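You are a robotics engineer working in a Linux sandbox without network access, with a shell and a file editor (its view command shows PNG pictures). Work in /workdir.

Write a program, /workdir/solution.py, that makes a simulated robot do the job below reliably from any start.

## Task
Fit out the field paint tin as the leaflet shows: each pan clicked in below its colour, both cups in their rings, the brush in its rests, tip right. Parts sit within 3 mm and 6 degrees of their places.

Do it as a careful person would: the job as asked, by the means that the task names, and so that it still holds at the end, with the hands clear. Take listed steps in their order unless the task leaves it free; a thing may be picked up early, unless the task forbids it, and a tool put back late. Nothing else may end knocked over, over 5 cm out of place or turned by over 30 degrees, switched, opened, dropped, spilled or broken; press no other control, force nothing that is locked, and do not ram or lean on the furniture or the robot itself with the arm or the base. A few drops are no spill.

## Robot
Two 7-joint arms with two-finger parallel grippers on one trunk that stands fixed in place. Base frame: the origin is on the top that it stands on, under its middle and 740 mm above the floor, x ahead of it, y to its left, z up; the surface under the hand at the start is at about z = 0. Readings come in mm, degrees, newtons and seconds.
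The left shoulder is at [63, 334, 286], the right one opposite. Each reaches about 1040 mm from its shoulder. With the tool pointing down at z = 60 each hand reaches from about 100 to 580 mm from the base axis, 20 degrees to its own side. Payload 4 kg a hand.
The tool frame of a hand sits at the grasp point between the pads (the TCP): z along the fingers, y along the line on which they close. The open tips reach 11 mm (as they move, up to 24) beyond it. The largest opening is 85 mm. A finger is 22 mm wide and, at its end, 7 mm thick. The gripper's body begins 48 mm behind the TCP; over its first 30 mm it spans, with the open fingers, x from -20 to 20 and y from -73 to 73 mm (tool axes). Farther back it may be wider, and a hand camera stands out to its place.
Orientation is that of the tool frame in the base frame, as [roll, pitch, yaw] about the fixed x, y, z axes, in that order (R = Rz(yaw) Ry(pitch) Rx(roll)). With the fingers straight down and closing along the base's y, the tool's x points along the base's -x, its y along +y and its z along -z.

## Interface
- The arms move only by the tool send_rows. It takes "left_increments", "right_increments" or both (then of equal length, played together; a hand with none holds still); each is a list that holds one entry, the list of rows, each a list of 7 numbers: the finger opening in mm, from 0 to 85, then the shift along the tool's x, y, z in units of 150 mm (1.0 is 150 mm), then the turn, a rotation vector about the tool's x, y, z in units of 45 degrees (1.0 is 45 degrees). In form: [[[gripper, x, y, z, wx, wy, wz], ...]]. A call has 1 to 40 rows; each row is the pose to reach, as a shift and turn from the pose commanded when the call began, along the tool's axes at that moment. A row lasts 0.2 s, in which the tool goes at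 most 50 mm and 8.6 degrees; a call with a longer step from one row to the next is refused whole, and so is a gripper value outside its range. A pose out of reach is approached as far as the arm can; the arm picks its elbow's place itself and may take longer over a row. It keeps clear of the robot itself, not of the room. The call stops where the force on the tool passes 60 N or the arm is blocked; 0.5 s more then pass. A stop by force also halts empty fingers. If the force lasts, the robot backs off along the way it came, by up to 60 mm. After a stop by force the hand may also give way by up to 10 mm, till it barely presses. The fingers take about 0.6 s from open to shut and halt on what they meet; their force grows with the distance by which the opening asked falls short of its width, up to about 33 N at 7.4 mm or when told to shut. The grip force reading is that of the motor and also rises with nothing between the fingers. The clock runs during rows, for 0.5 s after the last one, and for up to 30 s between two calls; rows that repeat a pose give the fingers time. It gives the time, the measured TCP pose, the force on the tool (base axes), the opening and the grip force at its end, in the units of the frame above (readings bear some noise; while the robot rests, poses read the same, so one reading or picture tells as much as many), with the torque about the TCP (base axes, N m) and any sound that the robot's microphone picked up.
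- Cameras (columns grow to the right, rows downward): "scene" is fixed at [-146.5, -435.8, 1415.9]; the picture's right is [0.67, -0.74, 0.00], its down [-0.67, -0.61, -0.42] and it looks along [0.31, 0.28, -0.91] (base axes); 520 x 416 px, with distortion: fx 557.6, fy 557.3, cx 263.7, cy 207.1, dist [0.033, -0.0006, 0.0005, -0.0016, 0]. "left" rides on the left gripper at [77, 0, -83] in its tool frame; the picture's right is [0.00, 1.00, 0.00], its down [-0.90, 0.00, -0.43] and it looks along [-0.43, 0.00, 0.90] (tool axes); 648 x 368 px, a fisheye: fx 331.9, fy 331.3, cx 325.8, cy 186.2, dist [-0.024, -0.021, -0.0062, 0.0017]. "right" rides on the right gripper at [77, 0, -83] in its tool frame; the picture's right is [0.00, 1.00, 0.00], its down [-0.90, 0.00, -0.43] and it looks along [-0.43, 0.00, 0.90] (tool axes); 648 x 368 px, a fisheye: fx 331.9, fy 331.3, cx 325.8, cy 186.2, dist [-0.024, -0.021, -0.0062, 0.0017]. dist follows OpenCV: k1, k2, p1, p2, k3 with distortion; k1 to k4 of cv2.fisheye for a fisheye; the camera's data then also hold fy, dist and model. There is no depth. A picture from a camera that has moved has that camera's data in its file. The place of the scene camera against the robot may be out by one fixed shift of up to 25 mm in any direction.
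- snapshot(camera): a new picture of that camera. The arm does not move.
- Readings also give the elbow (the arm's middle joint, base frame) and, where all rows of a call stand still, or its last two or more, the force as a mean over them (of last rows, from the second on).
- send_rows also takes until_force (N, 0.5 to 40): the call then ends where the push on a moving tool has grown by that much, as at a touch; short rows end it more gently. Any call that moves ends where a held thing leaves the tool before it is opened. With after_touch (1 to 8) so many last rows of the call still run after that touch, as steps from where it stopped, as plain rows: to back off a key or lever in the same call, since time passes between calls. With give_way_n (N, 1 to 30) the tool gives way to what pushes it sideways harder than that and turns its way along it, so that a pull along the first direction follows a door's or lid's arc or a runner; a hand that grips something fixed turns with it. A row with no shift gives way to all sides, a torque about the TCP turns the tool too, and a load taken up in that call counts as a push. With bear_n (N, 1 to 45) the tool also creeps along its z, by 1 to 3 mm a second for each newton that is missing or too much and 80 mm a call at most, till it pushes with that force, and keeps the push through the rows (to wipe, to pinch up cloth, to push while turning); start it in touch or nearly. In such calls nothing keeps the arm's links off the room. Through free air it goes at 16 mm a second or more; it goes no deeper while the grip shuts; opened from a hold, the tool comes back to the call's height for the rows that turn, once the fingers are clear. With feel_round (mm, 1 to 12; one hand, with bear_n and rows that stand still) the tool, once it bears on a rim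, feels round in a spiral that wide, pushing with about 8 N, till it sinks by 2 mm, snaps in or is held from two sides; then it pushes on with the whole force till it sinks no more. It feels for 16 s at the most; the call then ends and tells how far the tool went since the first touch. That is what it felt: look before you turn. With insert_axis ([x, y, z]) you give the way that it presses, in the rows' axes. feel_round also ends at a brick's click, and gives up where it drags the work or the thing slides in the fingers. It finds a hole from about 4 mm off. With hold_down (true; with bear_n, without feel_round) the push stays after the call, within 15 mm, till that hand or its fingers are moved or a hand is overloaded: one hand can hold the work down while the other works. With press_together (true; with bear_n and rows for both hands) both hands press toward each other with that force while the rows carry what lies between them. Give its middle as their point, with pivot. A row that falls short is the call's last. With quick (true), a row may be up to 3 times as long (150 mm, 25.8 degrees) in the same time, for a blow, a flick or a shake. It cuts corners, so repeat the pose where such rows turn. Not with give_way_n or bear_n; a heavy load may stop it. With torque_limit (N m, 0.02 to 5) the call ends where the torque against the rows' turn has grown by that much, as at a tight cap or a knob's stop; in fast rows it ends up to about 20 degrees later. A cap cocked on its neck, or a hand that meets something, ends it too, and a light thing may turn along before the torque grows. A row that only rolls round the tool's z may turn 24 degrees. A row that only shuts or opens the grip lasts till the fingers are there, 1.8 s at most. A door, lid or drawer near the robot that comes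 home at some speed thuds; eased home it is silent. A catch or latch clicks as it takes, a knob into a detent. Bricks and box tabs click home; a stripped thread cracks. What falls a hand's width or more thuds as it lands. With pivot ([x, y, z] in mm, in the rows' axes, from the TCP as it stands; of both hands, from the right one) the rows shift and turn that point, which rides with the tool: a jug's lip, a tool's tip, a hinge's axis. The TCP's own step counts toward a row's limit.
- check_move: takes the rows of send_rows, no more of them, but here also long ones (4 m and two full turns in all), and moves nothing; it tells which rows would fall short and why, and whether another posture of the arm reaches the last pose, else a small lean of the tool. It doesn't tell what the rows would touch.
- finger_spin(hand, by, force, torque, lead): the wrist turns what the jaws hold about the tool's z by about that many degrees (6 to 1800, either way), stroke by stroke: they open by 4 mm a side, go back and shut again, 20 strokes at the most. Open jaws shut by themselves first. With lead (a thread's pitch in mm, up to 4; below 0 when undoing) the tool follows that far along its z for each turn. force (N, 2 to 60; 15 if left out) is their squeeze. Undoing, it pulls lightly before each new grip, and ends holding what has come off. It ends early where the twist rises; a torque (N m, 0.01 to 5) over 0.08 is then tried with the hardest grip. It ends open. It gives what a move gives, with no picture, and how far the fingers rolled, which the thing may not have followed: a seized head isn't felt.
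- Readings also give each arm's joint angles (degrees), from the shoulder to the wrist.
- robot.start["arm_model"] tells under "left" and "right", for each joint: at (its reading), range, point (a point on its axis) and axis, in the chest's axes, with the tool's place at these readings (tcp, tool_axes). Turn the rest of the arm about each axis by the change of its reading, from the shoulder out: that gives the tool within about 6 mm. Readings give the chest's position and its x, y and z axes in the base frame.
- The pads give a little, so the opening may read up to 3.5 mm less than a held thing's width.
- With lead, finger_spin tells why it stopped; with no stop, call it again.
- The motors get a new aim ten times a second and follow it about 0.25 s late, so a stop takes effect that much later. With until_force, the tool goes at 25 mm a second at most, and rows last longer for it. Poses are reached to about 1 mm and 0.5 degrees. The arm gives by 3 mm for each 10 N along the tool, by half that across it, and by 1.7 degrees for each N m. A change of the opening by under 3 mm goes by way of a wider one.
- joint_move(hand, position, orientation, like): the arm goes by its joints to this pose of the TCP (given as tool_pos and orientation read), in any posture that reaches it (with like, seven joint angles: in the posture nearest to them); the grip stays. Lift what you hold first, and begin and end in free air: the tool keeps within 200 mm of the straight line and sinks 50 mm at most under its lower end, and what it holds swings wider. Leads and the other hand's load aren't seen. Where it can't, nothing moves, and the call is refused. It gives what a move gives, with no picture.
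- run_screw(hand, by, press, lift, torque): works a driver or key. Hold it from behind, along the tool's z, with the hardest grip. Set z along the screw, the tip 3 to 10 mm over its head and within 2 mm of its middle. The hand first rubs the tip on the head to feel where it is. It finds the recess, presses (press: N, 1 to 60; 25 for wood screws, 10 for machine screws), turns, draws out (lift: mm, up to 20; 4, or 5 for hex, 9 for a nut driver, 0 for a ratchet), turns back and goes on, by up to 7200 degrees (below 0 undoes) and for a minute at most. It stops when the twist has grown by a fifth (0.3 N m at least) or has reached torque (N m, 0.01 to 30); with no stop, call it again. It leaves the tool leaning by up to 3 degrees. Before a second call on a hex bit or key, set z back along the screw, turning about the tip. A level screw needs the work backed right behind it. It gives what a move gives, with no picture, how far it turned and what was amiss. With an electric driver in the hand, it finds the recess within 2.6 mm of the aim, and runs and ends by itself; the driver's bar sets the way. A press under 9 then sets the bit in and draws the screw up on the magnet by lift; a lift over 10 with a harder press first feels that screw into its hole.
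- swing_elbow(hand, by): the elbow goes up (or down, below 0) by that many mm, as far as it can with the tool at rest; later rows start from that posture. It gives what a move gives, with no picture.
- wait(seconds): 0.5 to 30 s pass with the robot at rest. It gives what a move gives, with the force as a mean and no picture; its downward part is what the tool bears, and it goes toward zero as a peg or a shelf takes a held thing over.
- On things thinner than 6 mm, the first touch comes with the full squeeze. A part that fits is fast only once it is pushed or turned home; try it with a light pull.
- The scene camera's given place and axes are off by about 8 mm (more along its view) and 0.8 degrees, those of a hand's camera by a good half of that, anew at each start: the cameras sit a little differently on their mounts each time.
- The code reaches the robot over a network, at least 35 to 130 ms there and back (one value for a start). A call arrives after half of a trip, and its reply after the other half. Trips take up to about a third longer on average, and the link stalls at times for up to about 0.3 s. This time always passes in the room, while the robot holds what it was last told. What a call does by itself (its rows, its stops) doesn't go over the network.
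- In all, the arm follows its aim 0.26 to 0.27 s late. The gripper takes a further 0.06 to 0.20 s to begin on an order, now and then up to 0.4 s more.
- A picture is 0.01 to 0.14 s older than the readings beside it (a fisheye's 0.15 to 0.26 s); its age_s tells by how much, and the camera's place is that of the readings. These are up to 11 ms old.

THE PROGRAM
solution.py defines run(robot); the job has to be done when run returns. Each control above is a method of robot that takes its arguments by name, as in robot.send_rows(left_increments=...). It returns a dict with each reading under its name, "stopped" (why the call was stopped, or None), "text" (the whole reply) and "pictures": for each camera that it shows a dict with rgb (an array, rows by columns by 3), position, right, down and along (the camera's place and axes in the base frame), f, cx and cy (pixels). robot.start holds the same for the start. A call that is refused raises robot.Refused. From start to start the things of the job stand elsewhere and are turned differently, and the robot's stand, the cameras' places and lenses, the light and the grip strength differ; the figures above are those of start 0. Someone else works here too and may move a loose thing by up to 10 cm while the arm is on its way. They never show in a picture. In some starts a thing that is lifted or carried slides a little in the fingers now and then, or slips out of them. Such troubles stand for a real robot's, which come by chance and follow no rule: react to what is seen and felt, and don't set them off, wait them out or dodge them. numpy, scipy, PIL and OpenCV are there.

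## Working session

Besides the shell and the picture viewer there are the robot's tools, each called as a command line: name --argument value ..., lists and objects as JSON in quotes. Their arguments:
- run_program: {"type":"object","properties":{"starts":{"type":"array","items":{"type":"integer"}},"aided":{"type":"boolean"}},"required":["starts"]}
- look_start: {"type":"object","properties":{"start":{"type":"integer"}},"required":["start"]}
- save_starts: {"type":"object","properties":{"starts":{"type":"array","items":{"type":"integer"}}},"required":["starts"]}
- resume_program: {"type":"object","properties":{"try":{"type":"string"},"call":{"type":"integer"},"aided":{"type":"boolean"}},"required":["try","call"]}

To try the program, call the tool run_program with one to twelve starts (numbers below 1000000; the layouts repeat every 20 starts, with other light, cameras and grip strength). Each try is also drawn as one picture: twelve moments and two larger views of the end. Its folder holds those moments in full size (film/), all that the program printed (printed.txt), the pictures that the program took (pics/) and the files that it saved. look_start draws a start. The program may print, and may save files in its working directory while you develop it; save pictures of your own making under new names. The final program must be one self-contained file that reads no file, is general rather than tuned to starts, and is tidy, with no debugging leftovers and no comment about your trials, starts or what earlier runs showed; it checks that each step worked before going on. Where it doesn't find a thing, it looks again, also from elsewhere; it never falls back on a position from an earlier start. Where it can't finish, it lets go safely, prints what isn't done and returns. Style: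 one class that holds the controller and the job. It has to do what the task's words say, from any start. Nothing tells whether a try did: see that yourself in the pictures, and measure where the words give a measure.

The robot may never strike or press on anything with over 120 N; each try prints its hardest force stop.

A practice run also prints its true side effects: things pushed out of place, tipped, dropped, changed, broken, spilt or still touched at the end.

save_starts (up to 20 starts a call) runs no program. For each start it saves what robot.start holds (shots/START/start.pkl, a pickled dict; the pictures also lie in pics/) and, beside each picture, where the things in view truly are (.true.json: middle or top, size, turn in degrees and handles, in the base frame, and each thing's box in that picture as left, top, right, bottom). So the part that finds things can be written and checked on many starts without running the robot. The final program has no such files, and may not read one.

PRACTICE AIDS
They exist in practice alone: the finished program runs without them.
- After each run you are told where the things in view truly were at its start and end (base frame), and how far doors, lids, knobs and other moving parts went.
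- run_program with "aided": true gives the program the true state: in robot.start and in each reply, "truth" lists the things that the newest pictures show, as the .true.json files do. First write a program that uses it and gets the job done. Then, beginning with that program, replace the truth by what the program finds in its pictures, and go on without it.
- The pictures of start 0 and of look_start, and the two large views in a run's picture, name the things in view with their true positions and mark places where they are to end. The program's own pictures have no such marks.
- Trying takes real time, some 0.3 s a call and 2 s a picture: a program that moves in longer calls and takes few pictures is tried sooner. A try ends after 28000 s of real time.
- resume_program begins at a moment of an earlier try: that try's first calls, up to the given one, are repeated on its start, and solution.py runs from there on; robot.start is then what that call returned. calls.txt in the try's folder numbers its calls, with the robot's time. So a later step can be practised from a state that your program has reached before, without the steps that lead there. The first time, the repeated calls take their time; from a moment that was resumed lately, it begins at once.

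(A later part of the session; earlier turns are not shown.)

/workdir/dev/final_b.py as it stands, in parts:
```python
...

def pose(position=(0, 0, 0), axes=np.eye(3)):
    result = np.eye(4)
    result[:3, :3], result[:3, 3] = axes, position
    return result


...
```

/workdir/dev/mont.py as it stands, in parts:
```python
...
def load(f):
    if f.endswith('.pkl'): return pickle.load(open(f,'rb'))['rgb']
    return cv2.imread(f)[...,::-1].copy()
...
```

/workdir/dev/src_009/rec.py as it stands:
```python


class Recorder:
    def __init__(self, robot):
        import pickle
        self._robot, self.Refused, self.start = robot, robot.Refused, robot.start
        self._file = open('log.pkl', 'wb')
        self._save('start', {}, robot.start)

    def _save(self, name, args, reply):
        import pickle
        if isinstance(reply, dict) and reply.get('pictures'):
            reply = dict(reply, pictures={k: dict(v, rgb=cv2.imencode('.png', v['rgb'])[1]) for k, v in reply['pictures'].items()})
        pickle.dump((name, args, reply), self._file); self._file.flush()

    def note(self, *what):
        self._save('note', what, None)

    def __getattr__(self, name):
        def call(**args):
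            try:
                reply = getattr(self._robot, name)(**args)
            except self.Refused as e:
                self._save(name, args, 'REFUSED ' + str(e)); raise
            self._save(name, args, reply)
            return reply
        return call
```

```bash
cd /workdir; cat src/40_find.py src/50_know.py
```

```text
    # ------------------------------------------------------------------ finding parts

    def seated(self):
        return [place.part for place in self.places if place.part]

    def loose(self, kind):
        return [part for part in self.parts
                if part.kind == kind and all(part is not other for other in self.seated())]

    def missing(self, kind):
        return COUNT[kind] - sum(part.kind == kind and part.certain for part in self.parts)

    def in_tin(self, point, margin=0):
        """Whether a point lies over the tin, its lid or its rings, where much looks like a part."""
        x, y, _ = apply(np.linalg.inv(self.tin), point)
        return abs(x - 58) < 126 + margin and abs(y) < 135 + margin or abs(x) < 28 + margin and abs(y) < 192 + margin

    def draw_relief(self):
        """Map the heights of the fixtures and the seated pans, a cell a mm."""
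        half = HALF["pan"][[1, 0, 2]]
        blocks = FIXTURES + [np.column_stack([place.point - half, place.point + half]).ravel()
                             for place in self.places if place.part and place.kind == "pan"]
        self.relief = np.zeros((1400, 1400), np.float32)
        for *ranges, _, top in sorted(blocks, key=lambda block: block[5]):
            x0, x1, y0, y1 = np.clip(np.round(ranges).astype(int) + 700, 0, 1400)
            self.relief[x0:x1, y0:y1] = top

    def floor(self, points):
        """The height of the relief under points."""
        cells = np.clip((points - self.tin[:3, 3]) @ self.tin[:3, :2] + 700, 0, 1399).astype(int)
        return self.relief[cells[..., 0], cells[..., 1]] + self.tin[2, 3]

    def unhidden(self, picture, points):
        """Which points the relief doesn't hide from a picture."""
        steps = points + unit(self.camera(picture)[:3, 3] - points) * np.reshape((3, 7, 14, 28), (4, 1, 1))
        return (steps[..., 2] > self.floor(steps) - 1).all(0)

    def shows(self, picture, point):
        """How large a mm at a point is in the picture, or 0 where the picture doesn't show it."""
        eye = self.camera(picture)[:3, 3]
        pixels = self.project(picture, point + np.array([0 * X, 8 * X, -8 * X, 8 * Y, -8 * Y]))
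        if sample(picture.seen, pixels).min() < 0.99 or not self.in_sight(eye, point, picture.robot):
            return 0.0
        return picture.focus[0] / np.linalg.norm(point - eye) * max(0.0, unit(eye - point)[2]) ** 0.5

    def best_views(self, pictures, point):
        sizes = [self.shows(picture, point) for picture in pictures]
        return [pictures[k] for k in np.argsort(sizes)[::-1][:3] if sizes[k] > 0.6]

    def spots(self, picture):
        """Points where something small is darker or whiter than its ground."""
        area, height = (-260, 218, -540, 540), 22
        view = self.top_view(picture, picture.whiteness, self.tin, area, height)
        seen = self.top_view(picture, picture.seen, self.tin, area, height) > 0.99
        wide, narrow = np.ones((47, 47), np.uint8), np.ones((6, 6), np.uint8)
        dark, white = (cv2.morphologyEx(cv2.morphologyEx(view, hat, wide), cv2.MORPH_OPEN, narrow)
                       for hat in (cv2.MORPH_BLACKHAT, cv2.MORPH_TOPHAT))
        steps = cv2.morphologyEx(view, cv2.MORPH_GRADIENT, np.ones((3, 3)))
        sharp = cv2.blur(np.minimum(steps, 0.2), (29, 29)) > 0.03
        contrast = cv2.GaussianBlur(np.maximum(dark, white) * seen, (0, 0), 4)
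        peaks = (contrast >= cv2.dilate(contrast, np.ones((21, 21)))) & (contrast > 0.1) & sharp
        found = []
        for row, column in np.argwhere(peaks):
            point = apply(self.tin, (area[0] + row, area[2] + column, height))
            size = self.shows(picture, point)
            if size > 0.7:
                found.append(Record(picture=picture, point=point, rank=size * min(contrast[row, column], 0.3)))
        return found

    @staticmethod
    def edge_maps(picture):
        """For 16 ways to the whiter side, then for either side: is an edge near? Padded all round."""
        if picture.slopes is None:
            down, right = np.gradient(picture.whiteness)
            steepest, maps = np.hypot(right, down), []
            for angle in np.arange(16) * np.pi / 8:
                slope = right * np.cos(angle) + down * np.sin(angle)
                edge = np.float32(np.clip((slope - 0.012) / 0.04, 0, 1) * (slope > 0.85 * steepest))
                maps.append(cv2.blur(cv2.dilate(edge, np.ones((3, 3))), (4, 4)))
            maps += [np.maximum(maps[k], maps[k - 8]) for k in range(8)]
            picture.slopes = np.pad(np.int8(100 * (np.array(maps) - 0.4) * picture.seen),
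                                    ((0, 0), (200, 200), (200, 200)))
        return picture.slopes

    def rough_scores(self, kind, poses, shifts, picture):
        """The evidence in a picture for each pose under each level shift."""
        maps = self.edge_maps(picture)
        _, pixels, normals, weights, sure = self.expected_edges(kind, poses, picture)
        ways = np.round(np.arctan2(normals[..., 1], normals[..., 0]) * 8 / np.pi).astype(int) % 16
        strides = np.array([1, maps.shape[2]])
        cells = np.clip(np.round(pixels), -100, np.array(picture.seen.shape[::-1]) + 99).astype(int) + 200
        index = np.where(sure, ways, 16 + ways % 8) * maps[0].size + cells @ strides
        ahead, behind = (self.project(picture, poses[:, None, :3, 3] + way * np.array([X, Y])) for way in (5, -5))
        moves = np.clip(np.round(shifts @ (ahead - behind) / 10), -99, 99).astype(int) @ strides
        return np.array([maps.take(move[:, None] + row[weight > 0.02]) @ weight[weight > 0.02]
                         for move, row, weight in zip(moves, index, weights)]) / 100

    def colours_at(self, picture, points):
        """The white-balanced colours of those points that a picture shows."""
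        pixels = self.project(picture, points)
        seen = (sample(picture.seen, pixels) > 0.99) & self.unhidden(picture, points)
        return sample(picture.rgb, pixels)[seen] / self.white[picture.hand]

    def face_colours(self, frame, picture):
        """For each face of a pan, the paint's first: its area in the picture and its colours."""
        eye, faces = self.camera(picture)[:3, 3], []
        for axis, sign in ((2, 1), (2, -1), (0, 1), (0, -1), (1, 1), (1, -1)):
            half = HALF["pan"] * (np.arange(3) != axis)
            middle = (HALF["pan"] - half) * sign
            points = apply(frame, middle + box_points(0.65 * half, 5))
            colours, sight = self.colours_at(picture, points), eye - apply(frame, middle)
            area = 4 * half[half > 0].prod() * max(0, sign * frame[:3, axis] @ unit(sight))
            faces.append((area * picture.focus[0] ** 2 / (sight @ sight) * len(colours) / len(points), colours))
        return faces

    def pan_colouring(self, frame, picture):
        """The evidence that a pan's paint is coloured and the rest of it white."""
        paint, *rest = self.face_colours(frame, picture)
        evidence = sum(-min(area, 1500) / 300 * coloured(colours) for area, colours in rest if area > 0)
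        return evidence + (min(paint[0], 1500) / 150 * (1.5 * coloured(paint[1]) - 1) if paint[0] > 0 else 0)

    def brush_colouring(self, frame, picture):
        """The evidence that the brush has a brown handle, then a bright ferrule, then dark brown hair."""
        handle, ferrule, hair = (self.colours_at(picture, apply(frame, np.arange(*span, 2.0)[:, None] * X + 1.5 * Z))
                                 for span in ((-65, 25), (38, 48), (55, 65)))
        evidence = len(handle) / 6 * (1.5 * coloured(handle) - 1) if len(handle) else 0
        if len(ferrule) and len(hair):
            bright, dark = (np.median(colours, 0).min() + 20 for colours in (ferrule, hair))
            evidence += 13 if bright > 1.6 * dark and coloured(hair) > 0.3 else -13
        return evidence

    def likeness(self, kind, frame, pictures):
        """As `agreement`, with the colours weighed in.

        They decide for the brush: dark lines have its outline too, and so has it itself end for end.
        """
        evidence, share = self.agreement(kind, frame, pictures)
        if kind == "pan":
            evidence += sum(self.pan_colouring(frame, picture) for picture in pictures)
        if kind == "brush":
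            colouring = sum(self.brush_colouring(frame, picture) for picture in pictures)
            evidence, share = evidence + colouring, share * (colouring > 0)
        return evidence, share

    def refit(self, kind, guess, pictures, spread, spans=(5, 3, 2, 2)):
        """Fit a part's pose. Few edges cross the brush, so it is also tried along its length."""
        frame = self.fit(kind, guess, pictures, np.diag(spread) ** 2, spans)
        if kind == "brush":
            frame = max((frame @ pose(along * X) for along in sorted(range(-14, 15, 2), key=abs)),
                        key=lambda moved: self.agreement(kind, moved, pictures)[0])
            frame = self.fit(kind, frame, pictures, np.diag(spread) ** 2, (3, 2, 2))
            across = unit(np.cross(Z, frame[:3, 0]))
            frame[:3, 1:3] = np.column_stack([across, np.cross(frame[:3, 0], across)])
        return frame

    def judge(self, kind, guess, pictures, spans=(5, 3, 2, 2), free=False):
        """Fit a part that lies about as guessed and weigh the evidence for it."""
        flat = not free and np.abs(guess[2, :3]).max() > np.cos(np.radians(3))
        spread = (6, 6, 0.4, 0.5, 0.5, 10) if flat else (6, 6, 4, 10, 10, 10)
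        frame = self.refit(kind, guess, pictures, spread, spans)
        evidence, share = self.likeness(kind, frame, pictures)
        if kind != "brush":  # a part neither floats nor sinks into what it rests on
            gap = self.box_clearance(spheres_at(apply(frame, body_points(kind, 3))), self.boxes(parts=self.seated()))
            evidence -= 0.1 * abs(evidence) * np.clip(abs(gap) - 2, 0, 3)
        evidence *= 1 if flat else 0.85
        return Record(kind=kind, pose=frame, evidence=evidence, share=share, flat=flat, pictures=list(pictures),
                      certain=share > 0.8 and evidence > 15 or evidence > 35, examined=False, misfits=[])

    def search(self, kind, leaning, point, pictures):
        """Fits of a part, lying flat or leaning, on the first picture's line of sight to a point."""
        levels = np.unique(self.floor(point + box_points(np.array([26, 26, 0]), 2.5)).round(1))
        levels = levels[levels < 45][:-1 if leaning and kind != "brush" else None]
        if kind == "brush":
            levels = np.unique(np.append(levels[:3], STAND_TOP + self.tin[2, 3]))
        if not len(levels):
            return []
        radius = {"pan": 12, "cup": 20, "brush": 4}[kind]
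        shifts = np.mgrid[-radius:radius + 1:2, -radius:radius + 1:2].reshape(2, -1).T
        poses = np.concatenate([shifted(self.stances[kind, leaning], level * Z) for level in levels])
        poses[:, :2, 3] += self.at_height(pictures[0], self.project(pictures[0], point), poses[:, 2, 3])[:, :2]
        scores = sum(self.rough_scores(kind, poses, shifts, picture) for picture in pictures)
        tried, fits, same_way = [], [], 0.9 if kind == "brush" else 0
        for k in np.argsort(-scores.max(1)):
            stance = np.append(poses[k, 2, :3], poses[k, 2, 3] / 20)
            ahead = poses[k, :3, 0 if kind == "brush" else 2]
            if len(fits) == 6 or scores[k].max() < max(1.5, 0.5 * scores.max()):
                break
            if all(np.abs(stance - other).max() > 0.1 or ahead @ way < same_way for other, way in tried):
                tried.append((stance, ahead))
                fits.append(self.judge(kind, shifted(poses[k], np.append(shifts[scores[k].argmax()], 0)), pictures))
        guesses = [fit.pose for fit in sorted(fits, key=lambda fit: -fit.evidence)[:2]]
        if kind == "brush":  # it may lie across things, and its handle fits nearly as well end for end
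            guesses += [guess @ pose(2 * GRIP_POINT[kind], turn(Z, 180)) for guess in guesses]
        if leaning or kind == "brush":  # with all six ways free, a fit needs a second run to settle
            fits += [self.judge(kind, guess, pictures, free=kind == "brush") for guess in guesses]
        return fits

    def part_clearance(self, part, points):
        return self.box_clearance(spheres_at(points), (np.linalg.inv([part.pose]), HALF[part.kind][None]))

    def covers(self, part, spot):
        """Whether a spot's line of sight passes through a part or close by."""
        way = unit(self.camera(spot.picture)[:3, 3] - spot.point)
        return self.part_clearance(part, spot.point + np.arange(-60, 60, 3.0)[:, None] * way) < 7

    def plausible(self, part):
        """Whether a fit is good enough to be a part, in a place that no known part takes up."""
        points = apply(part.pose, box_points(0.8 * HALF[part.kind], 4))
        share, evidence = (0.55, 18) if self.in_tin(part.pose[:3, 3], 8) else (0.65, 6)
        return part.share > share and part.evidence > evidence \
            and all(self.part_clearance(other, points) > -3 for other in self.parts)

    def detect(self, pictures, around=None):
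        """Add the missing parts that these pictures show: the certain ones first, then the doubtful.

        The tin is searched only around a point that is seen from several sides.
        """
        spots = [spot for picture in pictures for spot in self.spots(picture)
                 if (not self.in_tin(spot.point) if around is None else np.linalg.norm(spot.point - around) < 120)]
        distinct, doubtful = [], []
        for spot in sorted(spots, key=lambda spot: -spot.rank):
            if sum(np.linalg.norm(spot.point - other.point) < 12 for other in distinct) < 2:
                others = [picture for picture in pictures if picture is not spot.picture]
                spot.views = [spot.picture] + self.best_views(others, spot.point)[:2]
                distinct.append(spot)
        if around is not None:
            distinct.sort(key=lambda spot: np.linalg.norm(spot.point - around))
        for leaning, kind in product((False, True), ("cup", "brush", "pan")):
            for spot in distinct:
                if self.missing(kind) > 0 and not any(self.covers(part, spot) for part in self.parts):
                    fits = filter(self.plausible, self.search(kind, leaning, spot.point, spot.views))
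                    best = max(fits, key=lambda part: part.evidence, default=None)
                    if best:
                        trace("  fit", kind, best.pose[:3, 3].round(), best.pose[2, :3].round(1), len(best.pictures), round(best.evidence), round(best.share, 2))
                        (self.parts if best.certain else doubtful).append(best)
        for part in sorted(doubtful, key=lambda part: -part.evidence * part.share ** 2):
            if self.missing(part.kind) > 0 and self.plausible(part):
                self.parts.append(part)
        for picture in pictures:
            picture.slopes = None

    def read_chart(self, pictures):
        """Take a camera's white from the inside of the tin, and the bays' colours from the chart."""
        hand = pictures[0].hand

        def colours(middle, half):
            points = apply(self.tin, middle + box_points(np.array(half), 3))
            return np.vstack([self.colours_at(picture, points) for picture in pictures])

        self.white[hand] = np.ones(3, np.float32)
        whites = np.vstack([colours(middle, (15, 110, 0)) for middle in ((-28, 0, TIN_FLOOR), (155, 0, CHART[2]))])
        whites = whites[(whites.max(1) < 248) & (whites.min(1) > 90)]
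        if len(whites) > 20:
            white = np.median(whites / whites.max(1, keepdims=True), 0)
            self.white[hand] = np.float32(white / white.mean())
        for place in self.places[:COUNT["pan"]]:
            place.swatch = tint(np.median(colours(CHART + (-13, place.point[1], 0), (6, 6, 0)), 0))

    # ------------------------------------------------------------------ keeping track

    def first_sight(self):
        """Find the tin roughly: in the first pictures, else from high over the table."""
        for hand in HANDS[::-1]:
            if self.tin is None and hand in self.state["pictures"]:
                self.tin = self.find_chart(self.picture(hand, self.state["pictures"][hand]))
        for x, y in product((280, 380, 200), (-130, 60, -320)):
            hand = "left" if y > 0 else "right"
            if self.tin is None and self.travel(hand, pose((x, y, 290), pointing_down(0, 15))):
                self.tin = self.find_chart(self.snapshot(hand))
        if self.tin is None:
            raise RuntimeError("the tin was not found")
        self.tin = self.levelled(self.tin @ pose(CHART), CHART[2]) @ pose(-CHART)

    def calibrate(self, hand):
        """Learn how a hand's camera sits from views of the chart, and return these views."""
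        for farther in (0, 25, 50):
            pictures = []
            for yaw, lean, reach in ((0, 25, 250), (0, 0, 170), (45, 50, 175), (90, 0, 160)):
                yaw *= -SIDE[hand]
                pictures.append(self.look(hand, apply(self.tin, CHART), reach + farther,
                                          pointing_down(yaw, lean) @ SIGHT, yaw))
            pictures = list(filter(None, pictures))
            if len(pictures) > 2 and self.solve_mount(pictures):
                self.read_chart(pictures)
                return list(map(self.prepare, pictures))
        raise RuntimeError(f"the {hand} camera doesn't show the chart as it should")

    def survey(self, hand, points):
        return [picture for x, y in points
                for picture in self.look_at(apply(self.tin, (x, SIDE[hand] * y, 15)), 240)]

    def get_ready(self):
        """Find the tin, calibrate both cameras and find the parts."""
        self.first_sight()
        for hand in HANDS[::-1]:
            self.park(hand)
        surveyed, tins = [], []
        for hand in HANDS[::-1]:
            pictures = self.calibrate(hand)
            surveyed += self.survey(hand, SURVEY)
            own = [picture for picture in surveyed if picture.hand == hand]
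            tins.append(self.fit_mount(self.tin, pictures + own, (4, 3, 2, 2)))
            trace("tin", hand, tins[-1][:3, 3].round(2), round(heading(tins[-1][:3, 0]), 2), self.mount[hand].round(2))
        middle = np.mean(tins, 0)
        self.tin = self.levelled(middle, middle[2, 3])
        self.detect(surveyed)

    def forget(self, part):
        self.parts = [other for other in self.parts if other is not part]
        for place in self.places:
            if place.part is part:
                place.part = None
                self.draw_relief()

    def lose(self, part):
        """Forget a part, and note where to look for it first."""
        self.forget(part)
        self.last_seen[part.kind] = np.append(part.pose[:2, 3], 25)

    def confirm(self, part, picture):
        """Refit a part in a new picture. If it has gone, look for it in that picture instead."""
        pictures = [picture] + ([] if part.flat and part.kind != "brush" else part.pictures[:2])
        seen = self.judge(part.kind, part.pose, pictures, (8, 5, 3, 2, 2))
        evidence, share = self.likeness(part.kind, seen.pose, [picture])
        trace("  confirm", (seen.pose - part.pose)[:3, 3].round(1), round(angle_between(seen.pose, part.pose), 1), round(evidence), round(share, 2))
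        if share > 0.55 and evidence > 2:
            part.pose, part.pictures = seen.pose, pictures
            return True
        self.lose(part)
        self.detect([picture])
        return False

    def review(self, pictures, around=None):
        """Forget the loose parts that aren't where these pictures should show them; find the missing."""
        for part in [part for kind in COUNT for part in self.loose(kind)]:
            views = [view for view in pictures if self.shows(view, part.pose[:3, 3]) > 1.1]
            if views and (not part.certain or self.judge(part.kind, part.pose, views).share < 0.45):
                trace("  gone", part.kind, part.pose[:3, 3].round())
                self.forget(part)
        self.detect(pictures, around)

    def look_round(self, point):
        """Close views of a point from three sides."""
        return self.look_at(point, 175, [slanted(azimuth, 28) for azimuth in (0, 120, 240)])

    def examine(self, part):
        """Settle whether a part is there and how it lies."""
        point = part.pose[:3, 3]
        pictures = self.best_views(self.look_round(point), point)
        if not pictures:
            part.examined = True
            return
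        self.forget(part)
        fits = [fit for leaning in (False, True) for fit in self.search(part.kind, leaning, point, pictures)]
        best = max(filter(self.plausible, fits), key=lambda fit: fit.evidence, default=None)
        trace("examine", part.kind, point.round(), [(f.pose[:3, 3].round().tolist(), f.pose[2, :3].round(1).tolist(), round(f.evidence), round(f.share, 2)) for f in sorted(fits, key=lambda fit: -fit.evidence)[:2]])
        if best:
            self.parts.append(best)
        else:
            self.review(pictures, point)
        for other in self.parts:
            if distance(other.pose, part.pose) < 20:
                other.certain = other.examined = True

    def hunt(self):
        """Look all over, region by region: its pictures, and their middle if they are of the tin."""
        hands = HANDS if self.working == "left" else HANDS[::-1]
        for hand in hands:
            yield self.survey(hand, SURVEY), None
        for (x, y), hand in product(TIN_SURVEY, hands):
            point = apply(self.tin, (x, SIDE[hand] * y, 30))
            yield self.look_round(point), point
        for hand in hands:
            yield self.survey(hand, WIDER_SURVEY), None

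    def paint_costs(self, part, bays):
        """How unlike a pan's paint is to each bay's swatch, or None where no picture shows the paint."""
        area, colours = max((self.face_colours(part.pose, picture)[0] for picture in part.pictures),
                            key=lambda face: face[0], default=(0, None))
        if area < 100:
            return None
        hue, chroma = tint(np.median(colours, 0))
        hues, chromas = np.array([bay.swatch for bay in bays]).T
        costs = (wrapped(hue - hues) / 6) ** 2 + np.array([8 * part.misfits.count(bay.name) for bay in bays])
        return costs + (np.log(chroma / chromas / 0.87) / 0.25) ** 2 * (part.pose[2, 2] > 0.6)

    def candidates(self, place):
        """The known loose parts that may belong in a place, the likeliest first.

        Pans that face up are matched to the empty bays by colour; any of the others may be the one.
        """
        parts, empty = self.loose(place.kind), self.undone([place.kind])
        if place.kind != "pan":
            return sorted(parts, key=lambda part: np.linalg.norm(part.pose[:3, 3] - apply(self.tin, place.point))
                          + 1000 * (not part.certain))
        column, readable, unknown = [bay.name for bay in empty].index(place.name), [], []
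        for part in parts:
            costs = self.paint_costs(part, empty)
            if costs is not None and part.pose[2, 2] > 0.6:
                readable.append((np.minimum(costs, costs.min() + 12), part))
            else:
                unknown.append(((30 if costs is None else min(costs[column], 60)) + 100 * (not part.certain), part))
        table = np.reshape([costs for costs, _ in readable], (-1, len(empty)))
        matched = [readable[row][1] for row, bay in zip(*linear_sum_assignment(table))
                   if bay == column and table[row, bay] < table[row].min() + 11.9]
        return matched + [part for _, part in sorted(unknown, key=lambda entry: entry[0])]
```

```bash
cd /workdir; cat src/60_plan.py src/70_job.py
```

```text
    # ------------------------------------------------------------------ planning grips
    #
    # A plan takes a part either straight to its place (`turns` is None) or to a free spot on the
    # board, where it is left that many quarter turns from upright.

    def approach(self, tool, opening):
        """The way in to a gripping pose: from carrying height down, then along the fingers."""
        near = tool @ pose(-26 * Z)
        return self.raised(near, opening), near, tool

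    def can_work(self, hand, tool, openings, boxes, margin):
        """Whether a hand can come in to a pose, move its fingers between two openings, and rise."""
        hover, near, _ = self.approach(tool, openings[0])
        way = [hover, near, (near + tool) / 2, shifted(tool, 12 * Z), shifted(tool, 30 * Z)]
        return all(self.hand_clearance(hand, tool, opening, boxes) > margin for opening in openings) \
            and self.hand_clearance(hand, way, openings[0], boxes) > margin \
            and all(self.posture(hand, stop) is not None for stop in (tool, hover))

    @staticmethod
    def awkwardness(hand, axes):
        """A cost for leaning the tool and for turning it from the hand's easy yaw."""
        yaw = heading((axes[1, 1], -axes[0, 1]))
        return 0.25 * lean_of(axes) + abs(wrapped(yaw + 60 * SIDE[hand])) / 10

    def grips(self, part, axes, depths, offsets, boxes):
        """Plans to grip a part with these tool axes, given in its frame; the firmest and freest first."""
        width, plans = 2 * extent(part.kind, axes[:, 1]), []
        for depth, offset in product(depths, offsets):
            tool = pose(GRIP_POINT[part.kind] + axes @ (offset, 0, depth - tip_reach(width)), axes)
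            shut, wide, narrow = (self.box_clearance(self.placed(self.finger_points(width + spare), part.pose @ tool),
                                                     boxes) for spare in (0, 14, 7))
            for spare, gap in ((14, min(shut, wide)), (7, min(shut, narrow))):
                if gap > 1:
                    plans.append(Record(part=part, tool=part.pose @ tool, grip=np.linalg.inv(tool), width=width,
                                        opening=width + spare, margin=min(gap, 3) - 0.5,
                                        cost=abs(offset) - 2 * depth + 14 - spare + 15 * max(0, 3.5 - gap)))
        return sorted(plans, key=lambda plan: plan.cost)

    def seating_grips(self, part, boxes):
        """Grips from above, or nearly, in which an upright part can be seated."""
        for closing, angle in product(closings(part.kind), (0, 5, -5, 10, -10, 15, -15)):
            axes = closing @ pointing_down(0, angle)
            if part.kind != "pan" or abs(axes[1, 1]) > 0.5:
                depths = np.subtract(SEATING_DEPTHS[part.kind], 0.11 * lean_of(axes))
                for plan in self.grips(part, axes, depths, [0], boxes)[:1]:
                    plan.cost, plan.stance = plan.cost + 0.8 * lean_of(axes), np.eye(4)
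                    yield plan

    def turning_grips(self, part, turns, boxes):
        """Grips in which a part can be set down so many quarter turns from upright."""
        for closing, angle in product(closings(part.kind), range(-180, 180, 15)):
            axes = closing @ pointing_down(0, angle)
            world, sideways = part.pose[:3, :3] @ axes, np.cross(axes[:, 1], Z)
            if lean_of(world) > 66 or abs(axes[2, 1]) > 0.01 or part.kind == "brush" and abs(angle) > 30 \
                    or abs(world[2, 1]) > (0.7 if part.kind == "pan" else 0.3):
                continue
            for up in ([Z], [sideways, -sideways], [-Z])[turns]:
                height = extent(part.kind, up)
                stance = pose(height * Z, np.array([np.cross(axes[:, 1], up), axes[:, 1], up]))
                lean = lean_of(stance[:3, :3] @ axes)
                if lean < 66:
                    plans = self.grips(part, axes, DEPTHS[part.kind], OFFSETS[part.kind], boxes)
                    for plan in islice((plan for plan in plans
                                        if self.lowest(stance @ np.linalg.inv(plan.grip), plan.width) > 2.5), 2):
                        plan.cost, plan.stance = plan.cost + 2 * height + 0.25 * lean, stance
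                        yield plan

    def pickable(self, part, turns, boxes):
        """The plans, each with a hand, whose grip that hand can take; the best first."""
        grips = self.seating_grips(part, boxes) if turns is None else self.turning_grips(part, turns, boxes)
        plans = [Record(hand=hand, turns=turns, rank=plan.cost + cost + self.awkwardness(hand, plan.tool), **vars(plan))
                 for plan, (cost, hand) in product(grips, zip((0, 30), self.hands_for(part.pose[:3, 3])))]
        return (plan for plan in sorted(plans, key=lambda plan: plan.rank)
                if self.can_work(plan.hand, plan.tool, (plan.opening, plan.width), boxes, plan.margin))

    def free_spots(self, hand, part, boxes):
        """Roomy spots on the board, those handiest for a hand first."""
        x, y = np.mgrid[BOARD[0] + 25:BOARD[1] - 24:20, BOARD[2] + 30:BOARD[3] - 29:20].reshape(2, -1)
        points = apply(self.tin, np.column_stack([x, y, np.full(len(x), BOARD_TOP)]))
        above_board = [column[2:] for column in boxes]
        rooms = np.array([self.box_clearance(spheres_at([point + 8 * Z]), above_board) for point in points])
        reaches = np.linalg.norm((points - self.arms[hand].shoulder)[:, :2], axis=1)
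        costs = np.abs(reaches - 360) / 6 + np.linalg.norm(points - part.pose[:3, 3], axis=1) / 20 \
            - np.minimum(rooms, 65) + 30 * (y * SIDE[hand] < 0)
        spots = []
        for k in np.argsort(costs):
            if rooms[k] > 32 and all(np.linalg.norm(points[k] - spot) > 45 for spot in spots):
                spots.append(points[k])
        return spots[:8]

    def targets(self, plan, place, boxes):
        """The poses, in the place or on the board, in which a plan's grip can leave its part."""
        hand, kind, release = plan.hand, plan.part.kind, (plan.width + 8, plan.width)
        if plan.turns is None:
            spots, yaws, margin = [apply(self.tin, place.point)], PLACE_YAWS[kind], 1
        else:
            spots, yaws, margin = self.free_spots(hand, plan.part, boxes), range(0, 360, 30), 2
        for spot in spots:
            targets = [pose(spot, self.tin[:3, :3] @ turn(Z, yaw)) @ plan.stance for yaw in yaws]
            for target in sorted(targets, key=lambda target: self.awkwardness(hand, target @ np.linalg.inv(plan.grip))):
                outline = spheres_at(apply(target, box_points(HALF[kind], 8)) + 4 * Z)
                if (plan.turns is None or self.box_clearance(outline, boxes) > 0) \
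                        and self.can_work(hand, target @ np.linalg.inv(plan.grip), release, boxes, margin):
                    yield target

    def leads_on(self, part, turns, place, boxes):
        """Whether a part so many turns from upright could be taken a step further from its pose."""
        if turns:
            return any(self.pickable(part, turns - 1, boxes))
        return any(True for plan in self.pickable(part, None, boxes) for _ in self.targets(plan, place, boxes))

    def plan(self, part, place, failed):
        """How to take a part to its place or a step toward it, but not as in the failed plans."""
        boxes, dead_ends = self.boxes(part), []
        most = 0 if part.pose[2, 2] > 0.95 or part.kind == "brush" else 1 if part.pose[2, 2] > -0.3 else 2
        for turns in [None] * upright(part.pose) + list(range(most + 1)):
            for plan in self.pickable(part, turns, boxes):
                hand, load = plan.hand, Record(part=part, grip=plan.grip)
                if any(hand == other.hand and alike(plan.tool, other.tool) for other in failed):
                    continue
                for plan.target in self.targets(plan, place, boxes):
                    if len(dead_ends) > 40 or any(alike(plan.target, other) for other in dead_ends):
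                        continue
                    left = Record(kind=part.kind, pose=plan.target)
                    if turns is not None and not self.leads_on(left, turns, place, boxes):
                        dead_ends.append(plan.target)
                        continue
                    lifted, over = (self.raised(tool, plan.width, load)
                                    for tool in (plan.tool, plan.target @ np.linalg.inv(plan.grip)))
                    hover = self.approach(plan.tool, plan.opening)[0]
                    if self.route(hand, self.aim[hand], self.angles(hand), hover, plan.opening) \
                            and self.route(hand, lifted, self.posture(hand, lifted), over, plan.width, load):
                        return plan
                    break
        return None

    # ------------------------------------------------------------------ handling parts

    def holding(self, hand):
        """Whether a hand still has its load. One that has slipped out is missing from here on."""
        load = self.held[hand]
        if load and (self.state[hand + "_opening"] < 5 or "left the tool" in (self.state["stopped"] or "")):
            print(f"A {load.part.kind} slipped out of the {hand} hand.")
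            load.part.pose = self.measured(hand) @ load.grip
            self.lose(load.part)
            self.held[hand] = None
            self.slide(hand, self.raised(self.aim[hand], 0), until_force=10)
        return self.held[hand] is not None

    def ease_off(self, hand):
        """Stop pushing: aim the tool at where it is."""
        if np.linalg.norm(self.state[hand + "_force"]) > 3:
            self.slide(hand, pose(self.measured(hand)[:3, 3], self.aim[hand][:3, :3]))

    def let_go(self, hand, opening):
        """Open the fingers and withdraw along them."""
        self.ease_off(hand)
        load, self.held[hand] = self.held[hand], None
        if load:
            load.part.pose = self.measured(hand) @ load.grip
        self.set_fingers(hand, opening)
        hover, near, _ = self.approach(self.aim[hand], opening)
        if lean_of(hover) > 3:
            self.slide(hand, near, step=10)
        self.slide(hand, hover, step=12)

    def pick(self, plan, place):
        """Check on a part from above, grip it and lift it; True if the hand has it."""
        hand, part = plan.hand, plan.part
        self.set_fingers(hand, plan.opening)
        if not self.travel(hand, self.approach(plan.tool, plan.opening)[0]):
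            return False
        if not self.confirm(part, self.snapshot(hand)) or all(part is not other for other in self.candidates(place)):
            return False
        tool = part.pose @ np.linalg.inv(plan.grip)
        if not self.can_work(hand, tool, (plan.opening, plan.width), self.boxes(part), plan.margin - 1.5):
            return False
        if all(self.slide(hand, stop, step=5, until_force=8) for stop in self.approach(tool, plan.opening)[1:]) \
                and abs(self.set_fingers(hand, 0) - plan.width + 1) < 3.5:
            grip = np.linalg.inv(self.measured(hand)) @ part.pose
            self.held[hand] = Record(part=part, grip=pose(grip[:3, 3] * (1, 0, 1), plan.grip[:3, :3]))
            if self.lift(hand) or not self.holding(hand):
                return self.holding(hand)
            if self.sits(part, place):
                self.let_go(hand, plan.opening)
                self.take_up(place, part)
                return False
        trace("pick failed", self.state["stopped"], self.state[hand + "_opening"])
        self.let_go(hand, plan.opening)
        self.lose(part)
        return False

    def carry(self, hand, target):
        """Carry the load to over a pose; True if it is there and still held."""
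        load = self.held[hand]
        over = self.raised(target @ np.linalg.inv(load.grip), self.state[hand + "_opening"], load)
        arrived = self.travel(hand, over)
        return self.holding(hand) and arrived

    def set_down(self, plan, target):
        """Set the load down on the board; where there is no way to that pose, right below the hand."""
        hand = plan.hand
        arrived = target is not None and self.carry(hand, target)
        if not self.holding(hand):
            return
        load = self.held[hand]
        if arrived:
            goal = target @ np.linalg.inv(load.grip)
        else:
            goal = shifted(self.aim[hand], -self.lowest(self.aim[hand], plan.width, load) * Z)
        if self.slide(hand, shifted(goal, 8 * Z), step=5, until_force=5):
            self.slide(hand, shifted(goal, -1.5 * Z), step=1.5, until_force=4)
        if self.holding(hand):
            part = load.part
            self.let_go(hand, plan.width + 8)
            if arrived:
                part.pose, part.flat, part.examined = target, True, True
            part.pictures = []
            self.confirm(part, self.snapshot(hand))

    def track_tin(self, pictures):
        """Follow the tin, which shifts a little between its cleats."""
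        tin = self.fit("tin", self.tin, pictures, np.diag((1, 1, 0.05, 0.02, 0.02, 0.2)) ** 2)
        evidence, share = self.agreement("tin", tin, pictures)
        if share < 0.9 or distance(tin, self.tin) > 1.5: trace("  tin", tin[:3, 3].round(2), round(heading(tin[:3, 0]), 2), round(evidence, 1), round(share, 2))
        if share > 0.7:
            self.tin = self.levelled(self.tin + (tin - self.tin) * evidence / (evidence + 40), self.tin[2, 3])

    def press_in(self, hand, place, goal):
        """Lower the tool to its goal: gently, then feeling round, then firmly. True if the load sits.

        A pan has to be heard to click; the other parts have to sink below the rim.
        """
        force, depth = SEATING_FORCE[place.kind], place.rim - place.point[2] + HALF[place.kind][2]

        def height():
            return (self.measured(hand) - goal)[2, 3]

        def home():
            trace("  press", (self.measured(hand) - goal)[:3, 3].round(1), "snap" in self.state["text"])
            if place.kind == "pan":
                return "snap" in self.state["text"]
            return height() < depth / 2 or "it sank" in self.state["text"]

        if not self.slide(hand, shifted(goal, (depth + 8) * Z), step=5, until_force=6):
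            return False
        self.slide(hand, shifted(goal, -3.5 * Z), step=1.5, rest=1, until_force=8)
        seated = home()
        if not seated and self.holding(hand) and height() > depth / 2:
            self.ease_off(hand)
            self.slide(hand, self.aim[hand], rest=1, bear_n=force, feel_round=3, insert_axis=(-goal[2, :3]).tolist())
            seated = home()
        if not seated and self.holding(hand):
            self.ease_off(hand)
            self.slide(hand, shifted(self.aim[hand], -0.45 * force * Z), step=1.2, rest=1, until_force=force)
            seated = home()
        return self.holding(hand) and seated

    def lift(self, hand):
        """Raise the load to carrying height with a light pull; False if it is fast or lost."""
        self.ease_off(hand)
        top = self.raised(self.aim[hand], self.state[hand + "_opening"], self.held[hand])
        lifted = self.slide(hand, top, step=5, until_force=8)
        return self.holding(hand) and lifted

    def take_up(self, place, part):
        place.part = part
        self.draw_relief()

    def seat(self, plan, place):
        """Take the load to its place and seat it. If that fails, it is set down on the board."""
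        hand, load = plan.hand, self.held[plan.hand]
        in_tin = np.linalg.inv(self.tin) @ plan.target
        for _ in range(2):
            if not self.carry(hand, self.tin @ in_tin):
                break
            self.track_tin([self.snapshot(hand)])
            seated = self.holding(hand) and self.press_in(hand, place, self.tin @ in_tin @ np.linalg.inv(load.grip))
            if not self.holding(hand):
                return
            if seated or not self.lift(hand):
                if self.holding(hand):
                    self.let_go(hand, plan.width + 8)
                    load.part.pose = self.tin @ in_tin
                    self.take_up(place, load.part)
                return
        if self.holding(hand):
            load.part.misfits.append(place.name)
            plan.turns, plan.stance = 0, pose(HALF[place.kind][2] * Z)
            self.set_down(plan, next(self.targets(plan, place, self.boxes(load.part)), None))

    # ------------------------------------------------------------------ the job

    def advance(self, part, place, failed):
        """Take a part one step toward a place; False if there is no way to."""
        known = part.examined or part.certain and part.flat and upright(part.pose)
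        plan = self.plan(part, place, failed) if known else None
        if plan is None:
            if part.examined:
                trace("no plan", place.name, part.pose.round(2))
                return False
            self.examine(part)
            return True
        trace("plan", place.name, self.state["time_s"], plan.hand, plan.turns, part.pose[:3, 3].round(), part.pose[2, :3].round(1), "lean", round(lean_of(plan.tool)), "cost", round(plan.rank), *([plan.target[:3, 3].round(), plan.target[2, :3].round(1)] if plan.turns is not None else []))
        if not self.pick(plan, place):
            failed.append(plan)
        elif plan.turns is None:
            self.seat(plan, place)
        else:
            self.set_down(plan, plan.target)
        return True

    def fill(self, place):
        """Get the right part into a place, turning it up and looking for it again as needed."""
        failed, stuck, hunt = [], [], self.hunt()
        place.tries += 1
        for _ in range(30):
            point = self.last_seen.pop(place.kind, None)
            if point is not None and self.missing(place.kind) > 0:
                self.review(self.look_round(point), point)
            parts = [part for part in self.candidates(place) if all(part is not other for other in stuck)]
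            if not parts:
                region = next(hunt, None)
                if region is None:
                    return
                self.review(*region)
            elif not self.advance(parts[0], place, failed):
                stuck.append(parts[0])
                parts[0].certain = False  # what can't be gripped may be no part at all
            elif place.part:
                return

    def sits(self, part, place):
        """Whether a part is in a place, well within what the leaflet allows."""
        seen = np.linalg.inv(self.tin) @ part.pose
        targets = [pose(place.point, turn(Z, yaw)) for yaw in PLACE_YAWS[place.kind]]
        axis = 0 if place.kind == "brush" else 2
        turned = min(angle_between(seen, target) for target in targets) if place.kind == "pan" \
            else np.degrees(np.arccos(min(1, seen[:3, axis] @ targets[0][:3, axis])))
        error = (seen[:3, 3] - place.point) * (1, 1, 0.6)  # pictures tell heights less well
        return np.linalg.norm(error) < (2 if place.kind == "brush" else 2.8) and turned < 3.5

    def inspect(self):
        """Look the tin over. Parts that don't sit as they should count as loose again."""
        pictures = self.look_at(apply(self.tin, 10 * X + 30 * Z), 215, [slanted(0, 25), slanted(180, 20)])
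        self.track_tin(pictures)
        report = []  # trace
        for place in self.places:
            if place.part and self.best_views(pictures, place.part.pose[:3, 3]):
                part = place.part
                part.pose = self.refit(part.kind, part.pose, pictures, (3, 3, 1.5, 3, 3, 3))
                share = self.likeness(part.kind, part.pose, pictures)[1]
                report.append((place.name, round(share, 2), (apply(np.linalg.inv(self.tin), part.pose[:3, 3]) - place.point).round(1).tolist()))  # trace
                if share < 0.55 or not self.sits(part, place):
                    print(f"The {place.name} doesn't sit as it should.")
                    self.lose(part)
        trace("inspect", min(report, key=lambda r: r[1], default=None), max(report, key=lambda r: np.abs(r[2]).max(), default=None), report[-1:])

    def undone(self, kinds):
        return [place for place in self.places if place.kind in kinds and not place.part]

    def fit_out(self):
        """Pans, cups and brush in turn; each stage is inspected, and mended, before the next."""
        self.get_ready()
        for stage in range(len(COUNT)):
            kinds = list(COUNT)[:stage + 1]
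            for _ in range(3):
                places = [place for place in self.undone(kinds) if place.tries < 4]
                for place in places:
                    self.fill(place)
                if places:
                    self.inspect()

    def stand_clear(self):
        """Set down whatever a hand still holds, and take the hands away from the tin."""
        for hand in HANDS:
            if self.held[hand]:
                self.set_down(Record(hand=hand, width=self.state[hand + "_opening"]), None)
        if self.working:
            self.park(self.working)

    def run(self):
        for step in (self.fit_out, self.stand_clear):
            try:
                step()
            except Exception as reason:  # whatever goes wrong, the hands let go and the outcome is told
                print(f"Stopped: {reason!r}.")
                __import__("traceback").print_exc(file=__import__("sys").stdout)  # trace
        undone = ", ".join(place.name for place in self.undone(COUNT))
        print(f"Not in place: {undone}." if undone else "The tin is fitted out.")
```

```bash
cd /workdir; ls runs/017_start213; sed -n 60,130p runs/017_start213/calls.txt; ls runs/017_start213/pics | head -100; cat build.sh final.sh src/rec.py src/run_rec.py src/trace.py src/run_drop.py
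```

```text
calls.txt
film
film.png
pics
printed.txt
solution.py
60 141.0 s send_rows
61 142.4 s send_rows
62 145.1 s send_rows
63 147.0 s joint_move
64 147.8 s send_rows
65 147.9 s snapshot
66 149.9 s send_rows
67 152.9 s send_rows
68 154.3 s send_rows
69 155.7 s send_rows
70 165.7 s joint_move
71 169.1 s joint_move
72 169.9 s send_rows
73 170.0 s snapshot
74 175.9 s joint_move
75 176.7 s send_rows
76 176.8 s snapshot
77 178.8 s joint_move
78 179.6 s send_rows
79 179.7 s snapshot
80 182.9 s send_rows
81 183.9 s joint_move
82 187.8 s joint_move
83 192.5 s joint_move
84 193.4 s joint_move
85 194.2 s send_rows
86 194.3 s snapshot
87 196.5 s send_rows
88 198.3 s send_rows
89 200.3 s send_rows
90 203.7 s send_rows
91 206.6 s joint_move
92 207.8 s send_rows
93 211.4 s joint_move
94 213.4 s send_rows
95 214.3 s send_rows
96 214.3 s snapshot
97 221.4 s joint_move
98 222.3 s send_rows
99 222.3 s snapshot
100 225.1 s joint_move
101 225.9 s send_rows
102 226.0 s snapshot
103 234.7 s joint_move
104 235.5 s send_rows
105 235.5 s snapshot
106 241.2 s joint_move
107 242.0 s send_rows
108 242.1 s snapshot
109 244.3 s joint_move
110 245.1 s send_rows
111 245.2 s snapshot
112 248.2 s send_rows
113 252.7 s joint_move
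114 257.9 s joint_move
115 258.7 s send_rows
116 258.8 s snapshot
117 262.7 s joint_move
118 264.1 s send_rows
119 264.9 s send_rows
120 265.0 s snapshot
121 271.9 s joint_move
122 272.7 s send_rows
123 272.8 s snapshot
124 276.0 s joint_move
125 276.8 s send_rows
126 276.9 s snapshot
127 282.2 s joint_move
128 286.4 s joint_move
129 287.2 s send_rows
130 287.3 s snapshot
000_left.json
000_left.png
000_right.json
000_right.png
000_scene.json
000_scene.png
007_right.json
007_right.png
011_right.json
011_right.png
016_right.json
016_right.png
021_right.json
021_right.png
025_right.json
025_right.png
029_right.json
029_right.png
032_right.json
032_right.png
036_right.json
036_right.png
041_left.json
041_left.png
044_left.json
044_left.png
050_left.json
050_left.png
054_left.json
054_left.png
058_left.json
058_left.png
062_left.json
062_left.png
065_left.json
065_left.png
068_left.json
068_left.png
074_left.json
074_left.png
082_left.json
082_left.png
092_right.json
092_right.png
096_right.json
096_right.png
099_right.json
099_right.png
107_right.json
107_right.png
119_right.json
119_right.png
122_right.json
122_right.png
126_right.json
126_right.png
129_right.json
129_right.png
133_right.json
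133_right.png
136_right.json
136_right.png
142_right.json
142_right.png
146_right.json
146_right.png
150_right.json
150_right.png
153_right.json
153_right.png
158_right.json
158_right.png
161_right.json
161_right.png
164_right.json
164_right.png
168_right.json
168_right.png
171_right.json
171_right.png
174_right.json
174_right.png
177_right.json
177_right.png
183_left.json
183_left.png
186_left.json
186_left.png
189_left.json
189_left.png
192_left.json
192_left.png
197_right.json
197_right.png
200_right.json
200_right.png
205_right.json
205_right.png
210_left.json
210_left.png
#!/bin/sh
cd /workdir/src; cat [0-9][0-9]_*.py trace.py "$@" > ../solution.py
#!/bin/sh
cd /workdir/src; (cat [0-9][0-9]_*.py | grep -v -e 'trace(' -e '# trace'; printf '\n\ndef run(robot):\n    PaintTinJob(robot).run()\n') > ../solution.py
python3 -m py_compile ../solution.py && rm -rf ../__pycache__


class Recorder:
    LIMIT = 2200

    def __init__(self, robot):
        self._robot, self.Refused, self.start = robot, robot.Refused, robot.start
        self._n, self._time = 0, 0
        self._file = open('log.pkl', 'wb')
        self._save('start', {}, robot.start)

    def _save(self, name, args, reply):
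        import pickle
        if isinstance(reply, dict) and reply.get('pictures'):
            pictures = {k: dict(v, rgb=cv2.imencode('.png', v['rgb'])[1]) for k, v in reply['pictures'].items() if name in ('start', 'snapshot')}
            reply = dict(reply, pictures=pictures)
        pickle.dump((name, args, reply), self._file); self._file.flush()

    def note(self, *what):
        self._save('note', what, None)

    def __getattr__(self, name):
        def call(**args):
            if self._time > self.LIMIT:
                raise RuntimeError('out of practice time')
            try:
                reply = getattr(self._robot, name)(**args)
            except self.Refused as e:
                self._save(name, args, 'REFUSED ' + str(e)); raise
            self._time = reply.get('time_s', self._time)
            self._save(name, args, reply)
            return reply
        return call


def run(robot):
    np.set_printoptions(suppress=True, linewidth=200, legacy="1.25")
    PaintTinJob(Recorder(robot)).run()


def trace(*what):
    print(*what)


class Dropper(PaintTinJob):
    DROPS = {"brush": 7, "left cup": 0, "right cup": 0}

    def get_ready(self):
        super().get_ready()
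        self.rng = np.random.default_rng(int(abs(self.tin[0, 3]) * 1000))
        for place in self.places:
            place.drops = self.DROPS.get(place.name, 0)
            place.tries = 0 if place.name in self.DROPS else 99

    def seat(self, plan, place):
        if place.drops == 0:
            return super().seat(plan, place)
        place.drops -= 1
        hand, load = plan.hand, self.held[plan.hand]
        over = self.raised(plan.target @ np.linalg.inv(load.grip), plan.width, load)
        here = self.aim[hand]
        for _ in range(20):
            back = min(self.rng.uniform(0, 170), distance(here, over)) * unit(here[:3, 3] - over[:3, 3])
            tilt = self.rng.normal(0, {"pan": 10, "cup": 18, "brush": 4}[place.kind], 2)
            tool = nudged(over, np.r_[back + np.r_[self.rng.normal(0, 12, 2), self.rng.uniform(0, 25)], tilt, self.rng.normal(0, 25)])[0]
            tool = shifted(tool, max(0, 68 - self.lowest(tool, plan.width, load)) * Z)
            end = shifted(tool, -32 * unit(back + 1e-3) * (X + Y))
            if self.posture(hand, end) is not None and self.travel(hand, tool):
                if not self.holding(hand):
                    return
                self.opening[hand] = plan.width + 25
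                self.slide(hand, end, step=16)
                self.set_fingers(hand, 0)
                print("DROP", place.name, apply(np.linalg.inv(self.tin), tool[:3, 3]).round(), self.state["time_s"])
                self.holding(hand)
                return
            if not self.holding(hand):
                return
        return super().seat(plan, place)


def run(robot):
    np.set_printoptions(suppress=True, linewidth=200, legacy="1.25")
    Recorder.LIMIT = 1400
    Dropper(Recorder(robot)).run()
```

```bash
cd /workdir; cat > dev/sheet.py <<'E'
import sys, cv2, numpy as np, json
out, cols, *files = sys.argv[1:]
cols=int(cols)
ims=[]
for f in files:
    im=cv2.imread(f); im=cv2.resize(im,(648,368)) if im.shape[:2]!=(368,648) else im
    t=f.split('/')[-1]
    try:
        j=json.load(open(f[:-3]+'json')); t+=' '+str(np.round(j.get('position'))) 
    except Exception as e: pass
    cv2.putText(im,t,(5,16),0,0.5,(0,255,255),1); ims.append(im)
while len(ims)%cols: ims.append(np.zeros_like(ims[0]))
cv2.imwrite(out,np.vstack([np.hstack(ims[i:i+cols]) for i in range(0,len(ims),cols)]))
E
P=runs/017_start213/pics; python3 dev/sheet.py view/s213.png 3 $P/107_right.png $P/119_right.png $P/122_right.png $P/126_right.png $P/129_right.png $P/133_right.png $P/136_right.png $P/142_right.png $P/146_right.png; cat $P/119_right.json
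```

```text
{"position": [283.1, -477.3, 205.8], "right": [-0.0003, -1.0, 0.0041], "down": [-0.8609, 0.0025, 0.5088], "along": [-0.5088, -0.0034, -0.8609], "f": 331.9, "cx": 325.8, "cy": 186.2, "fy": 331.3, "dist": [-0.024, -0.021, -0.0062, 0.0017], "model": "fisheye", "age_s": 0.207}
```

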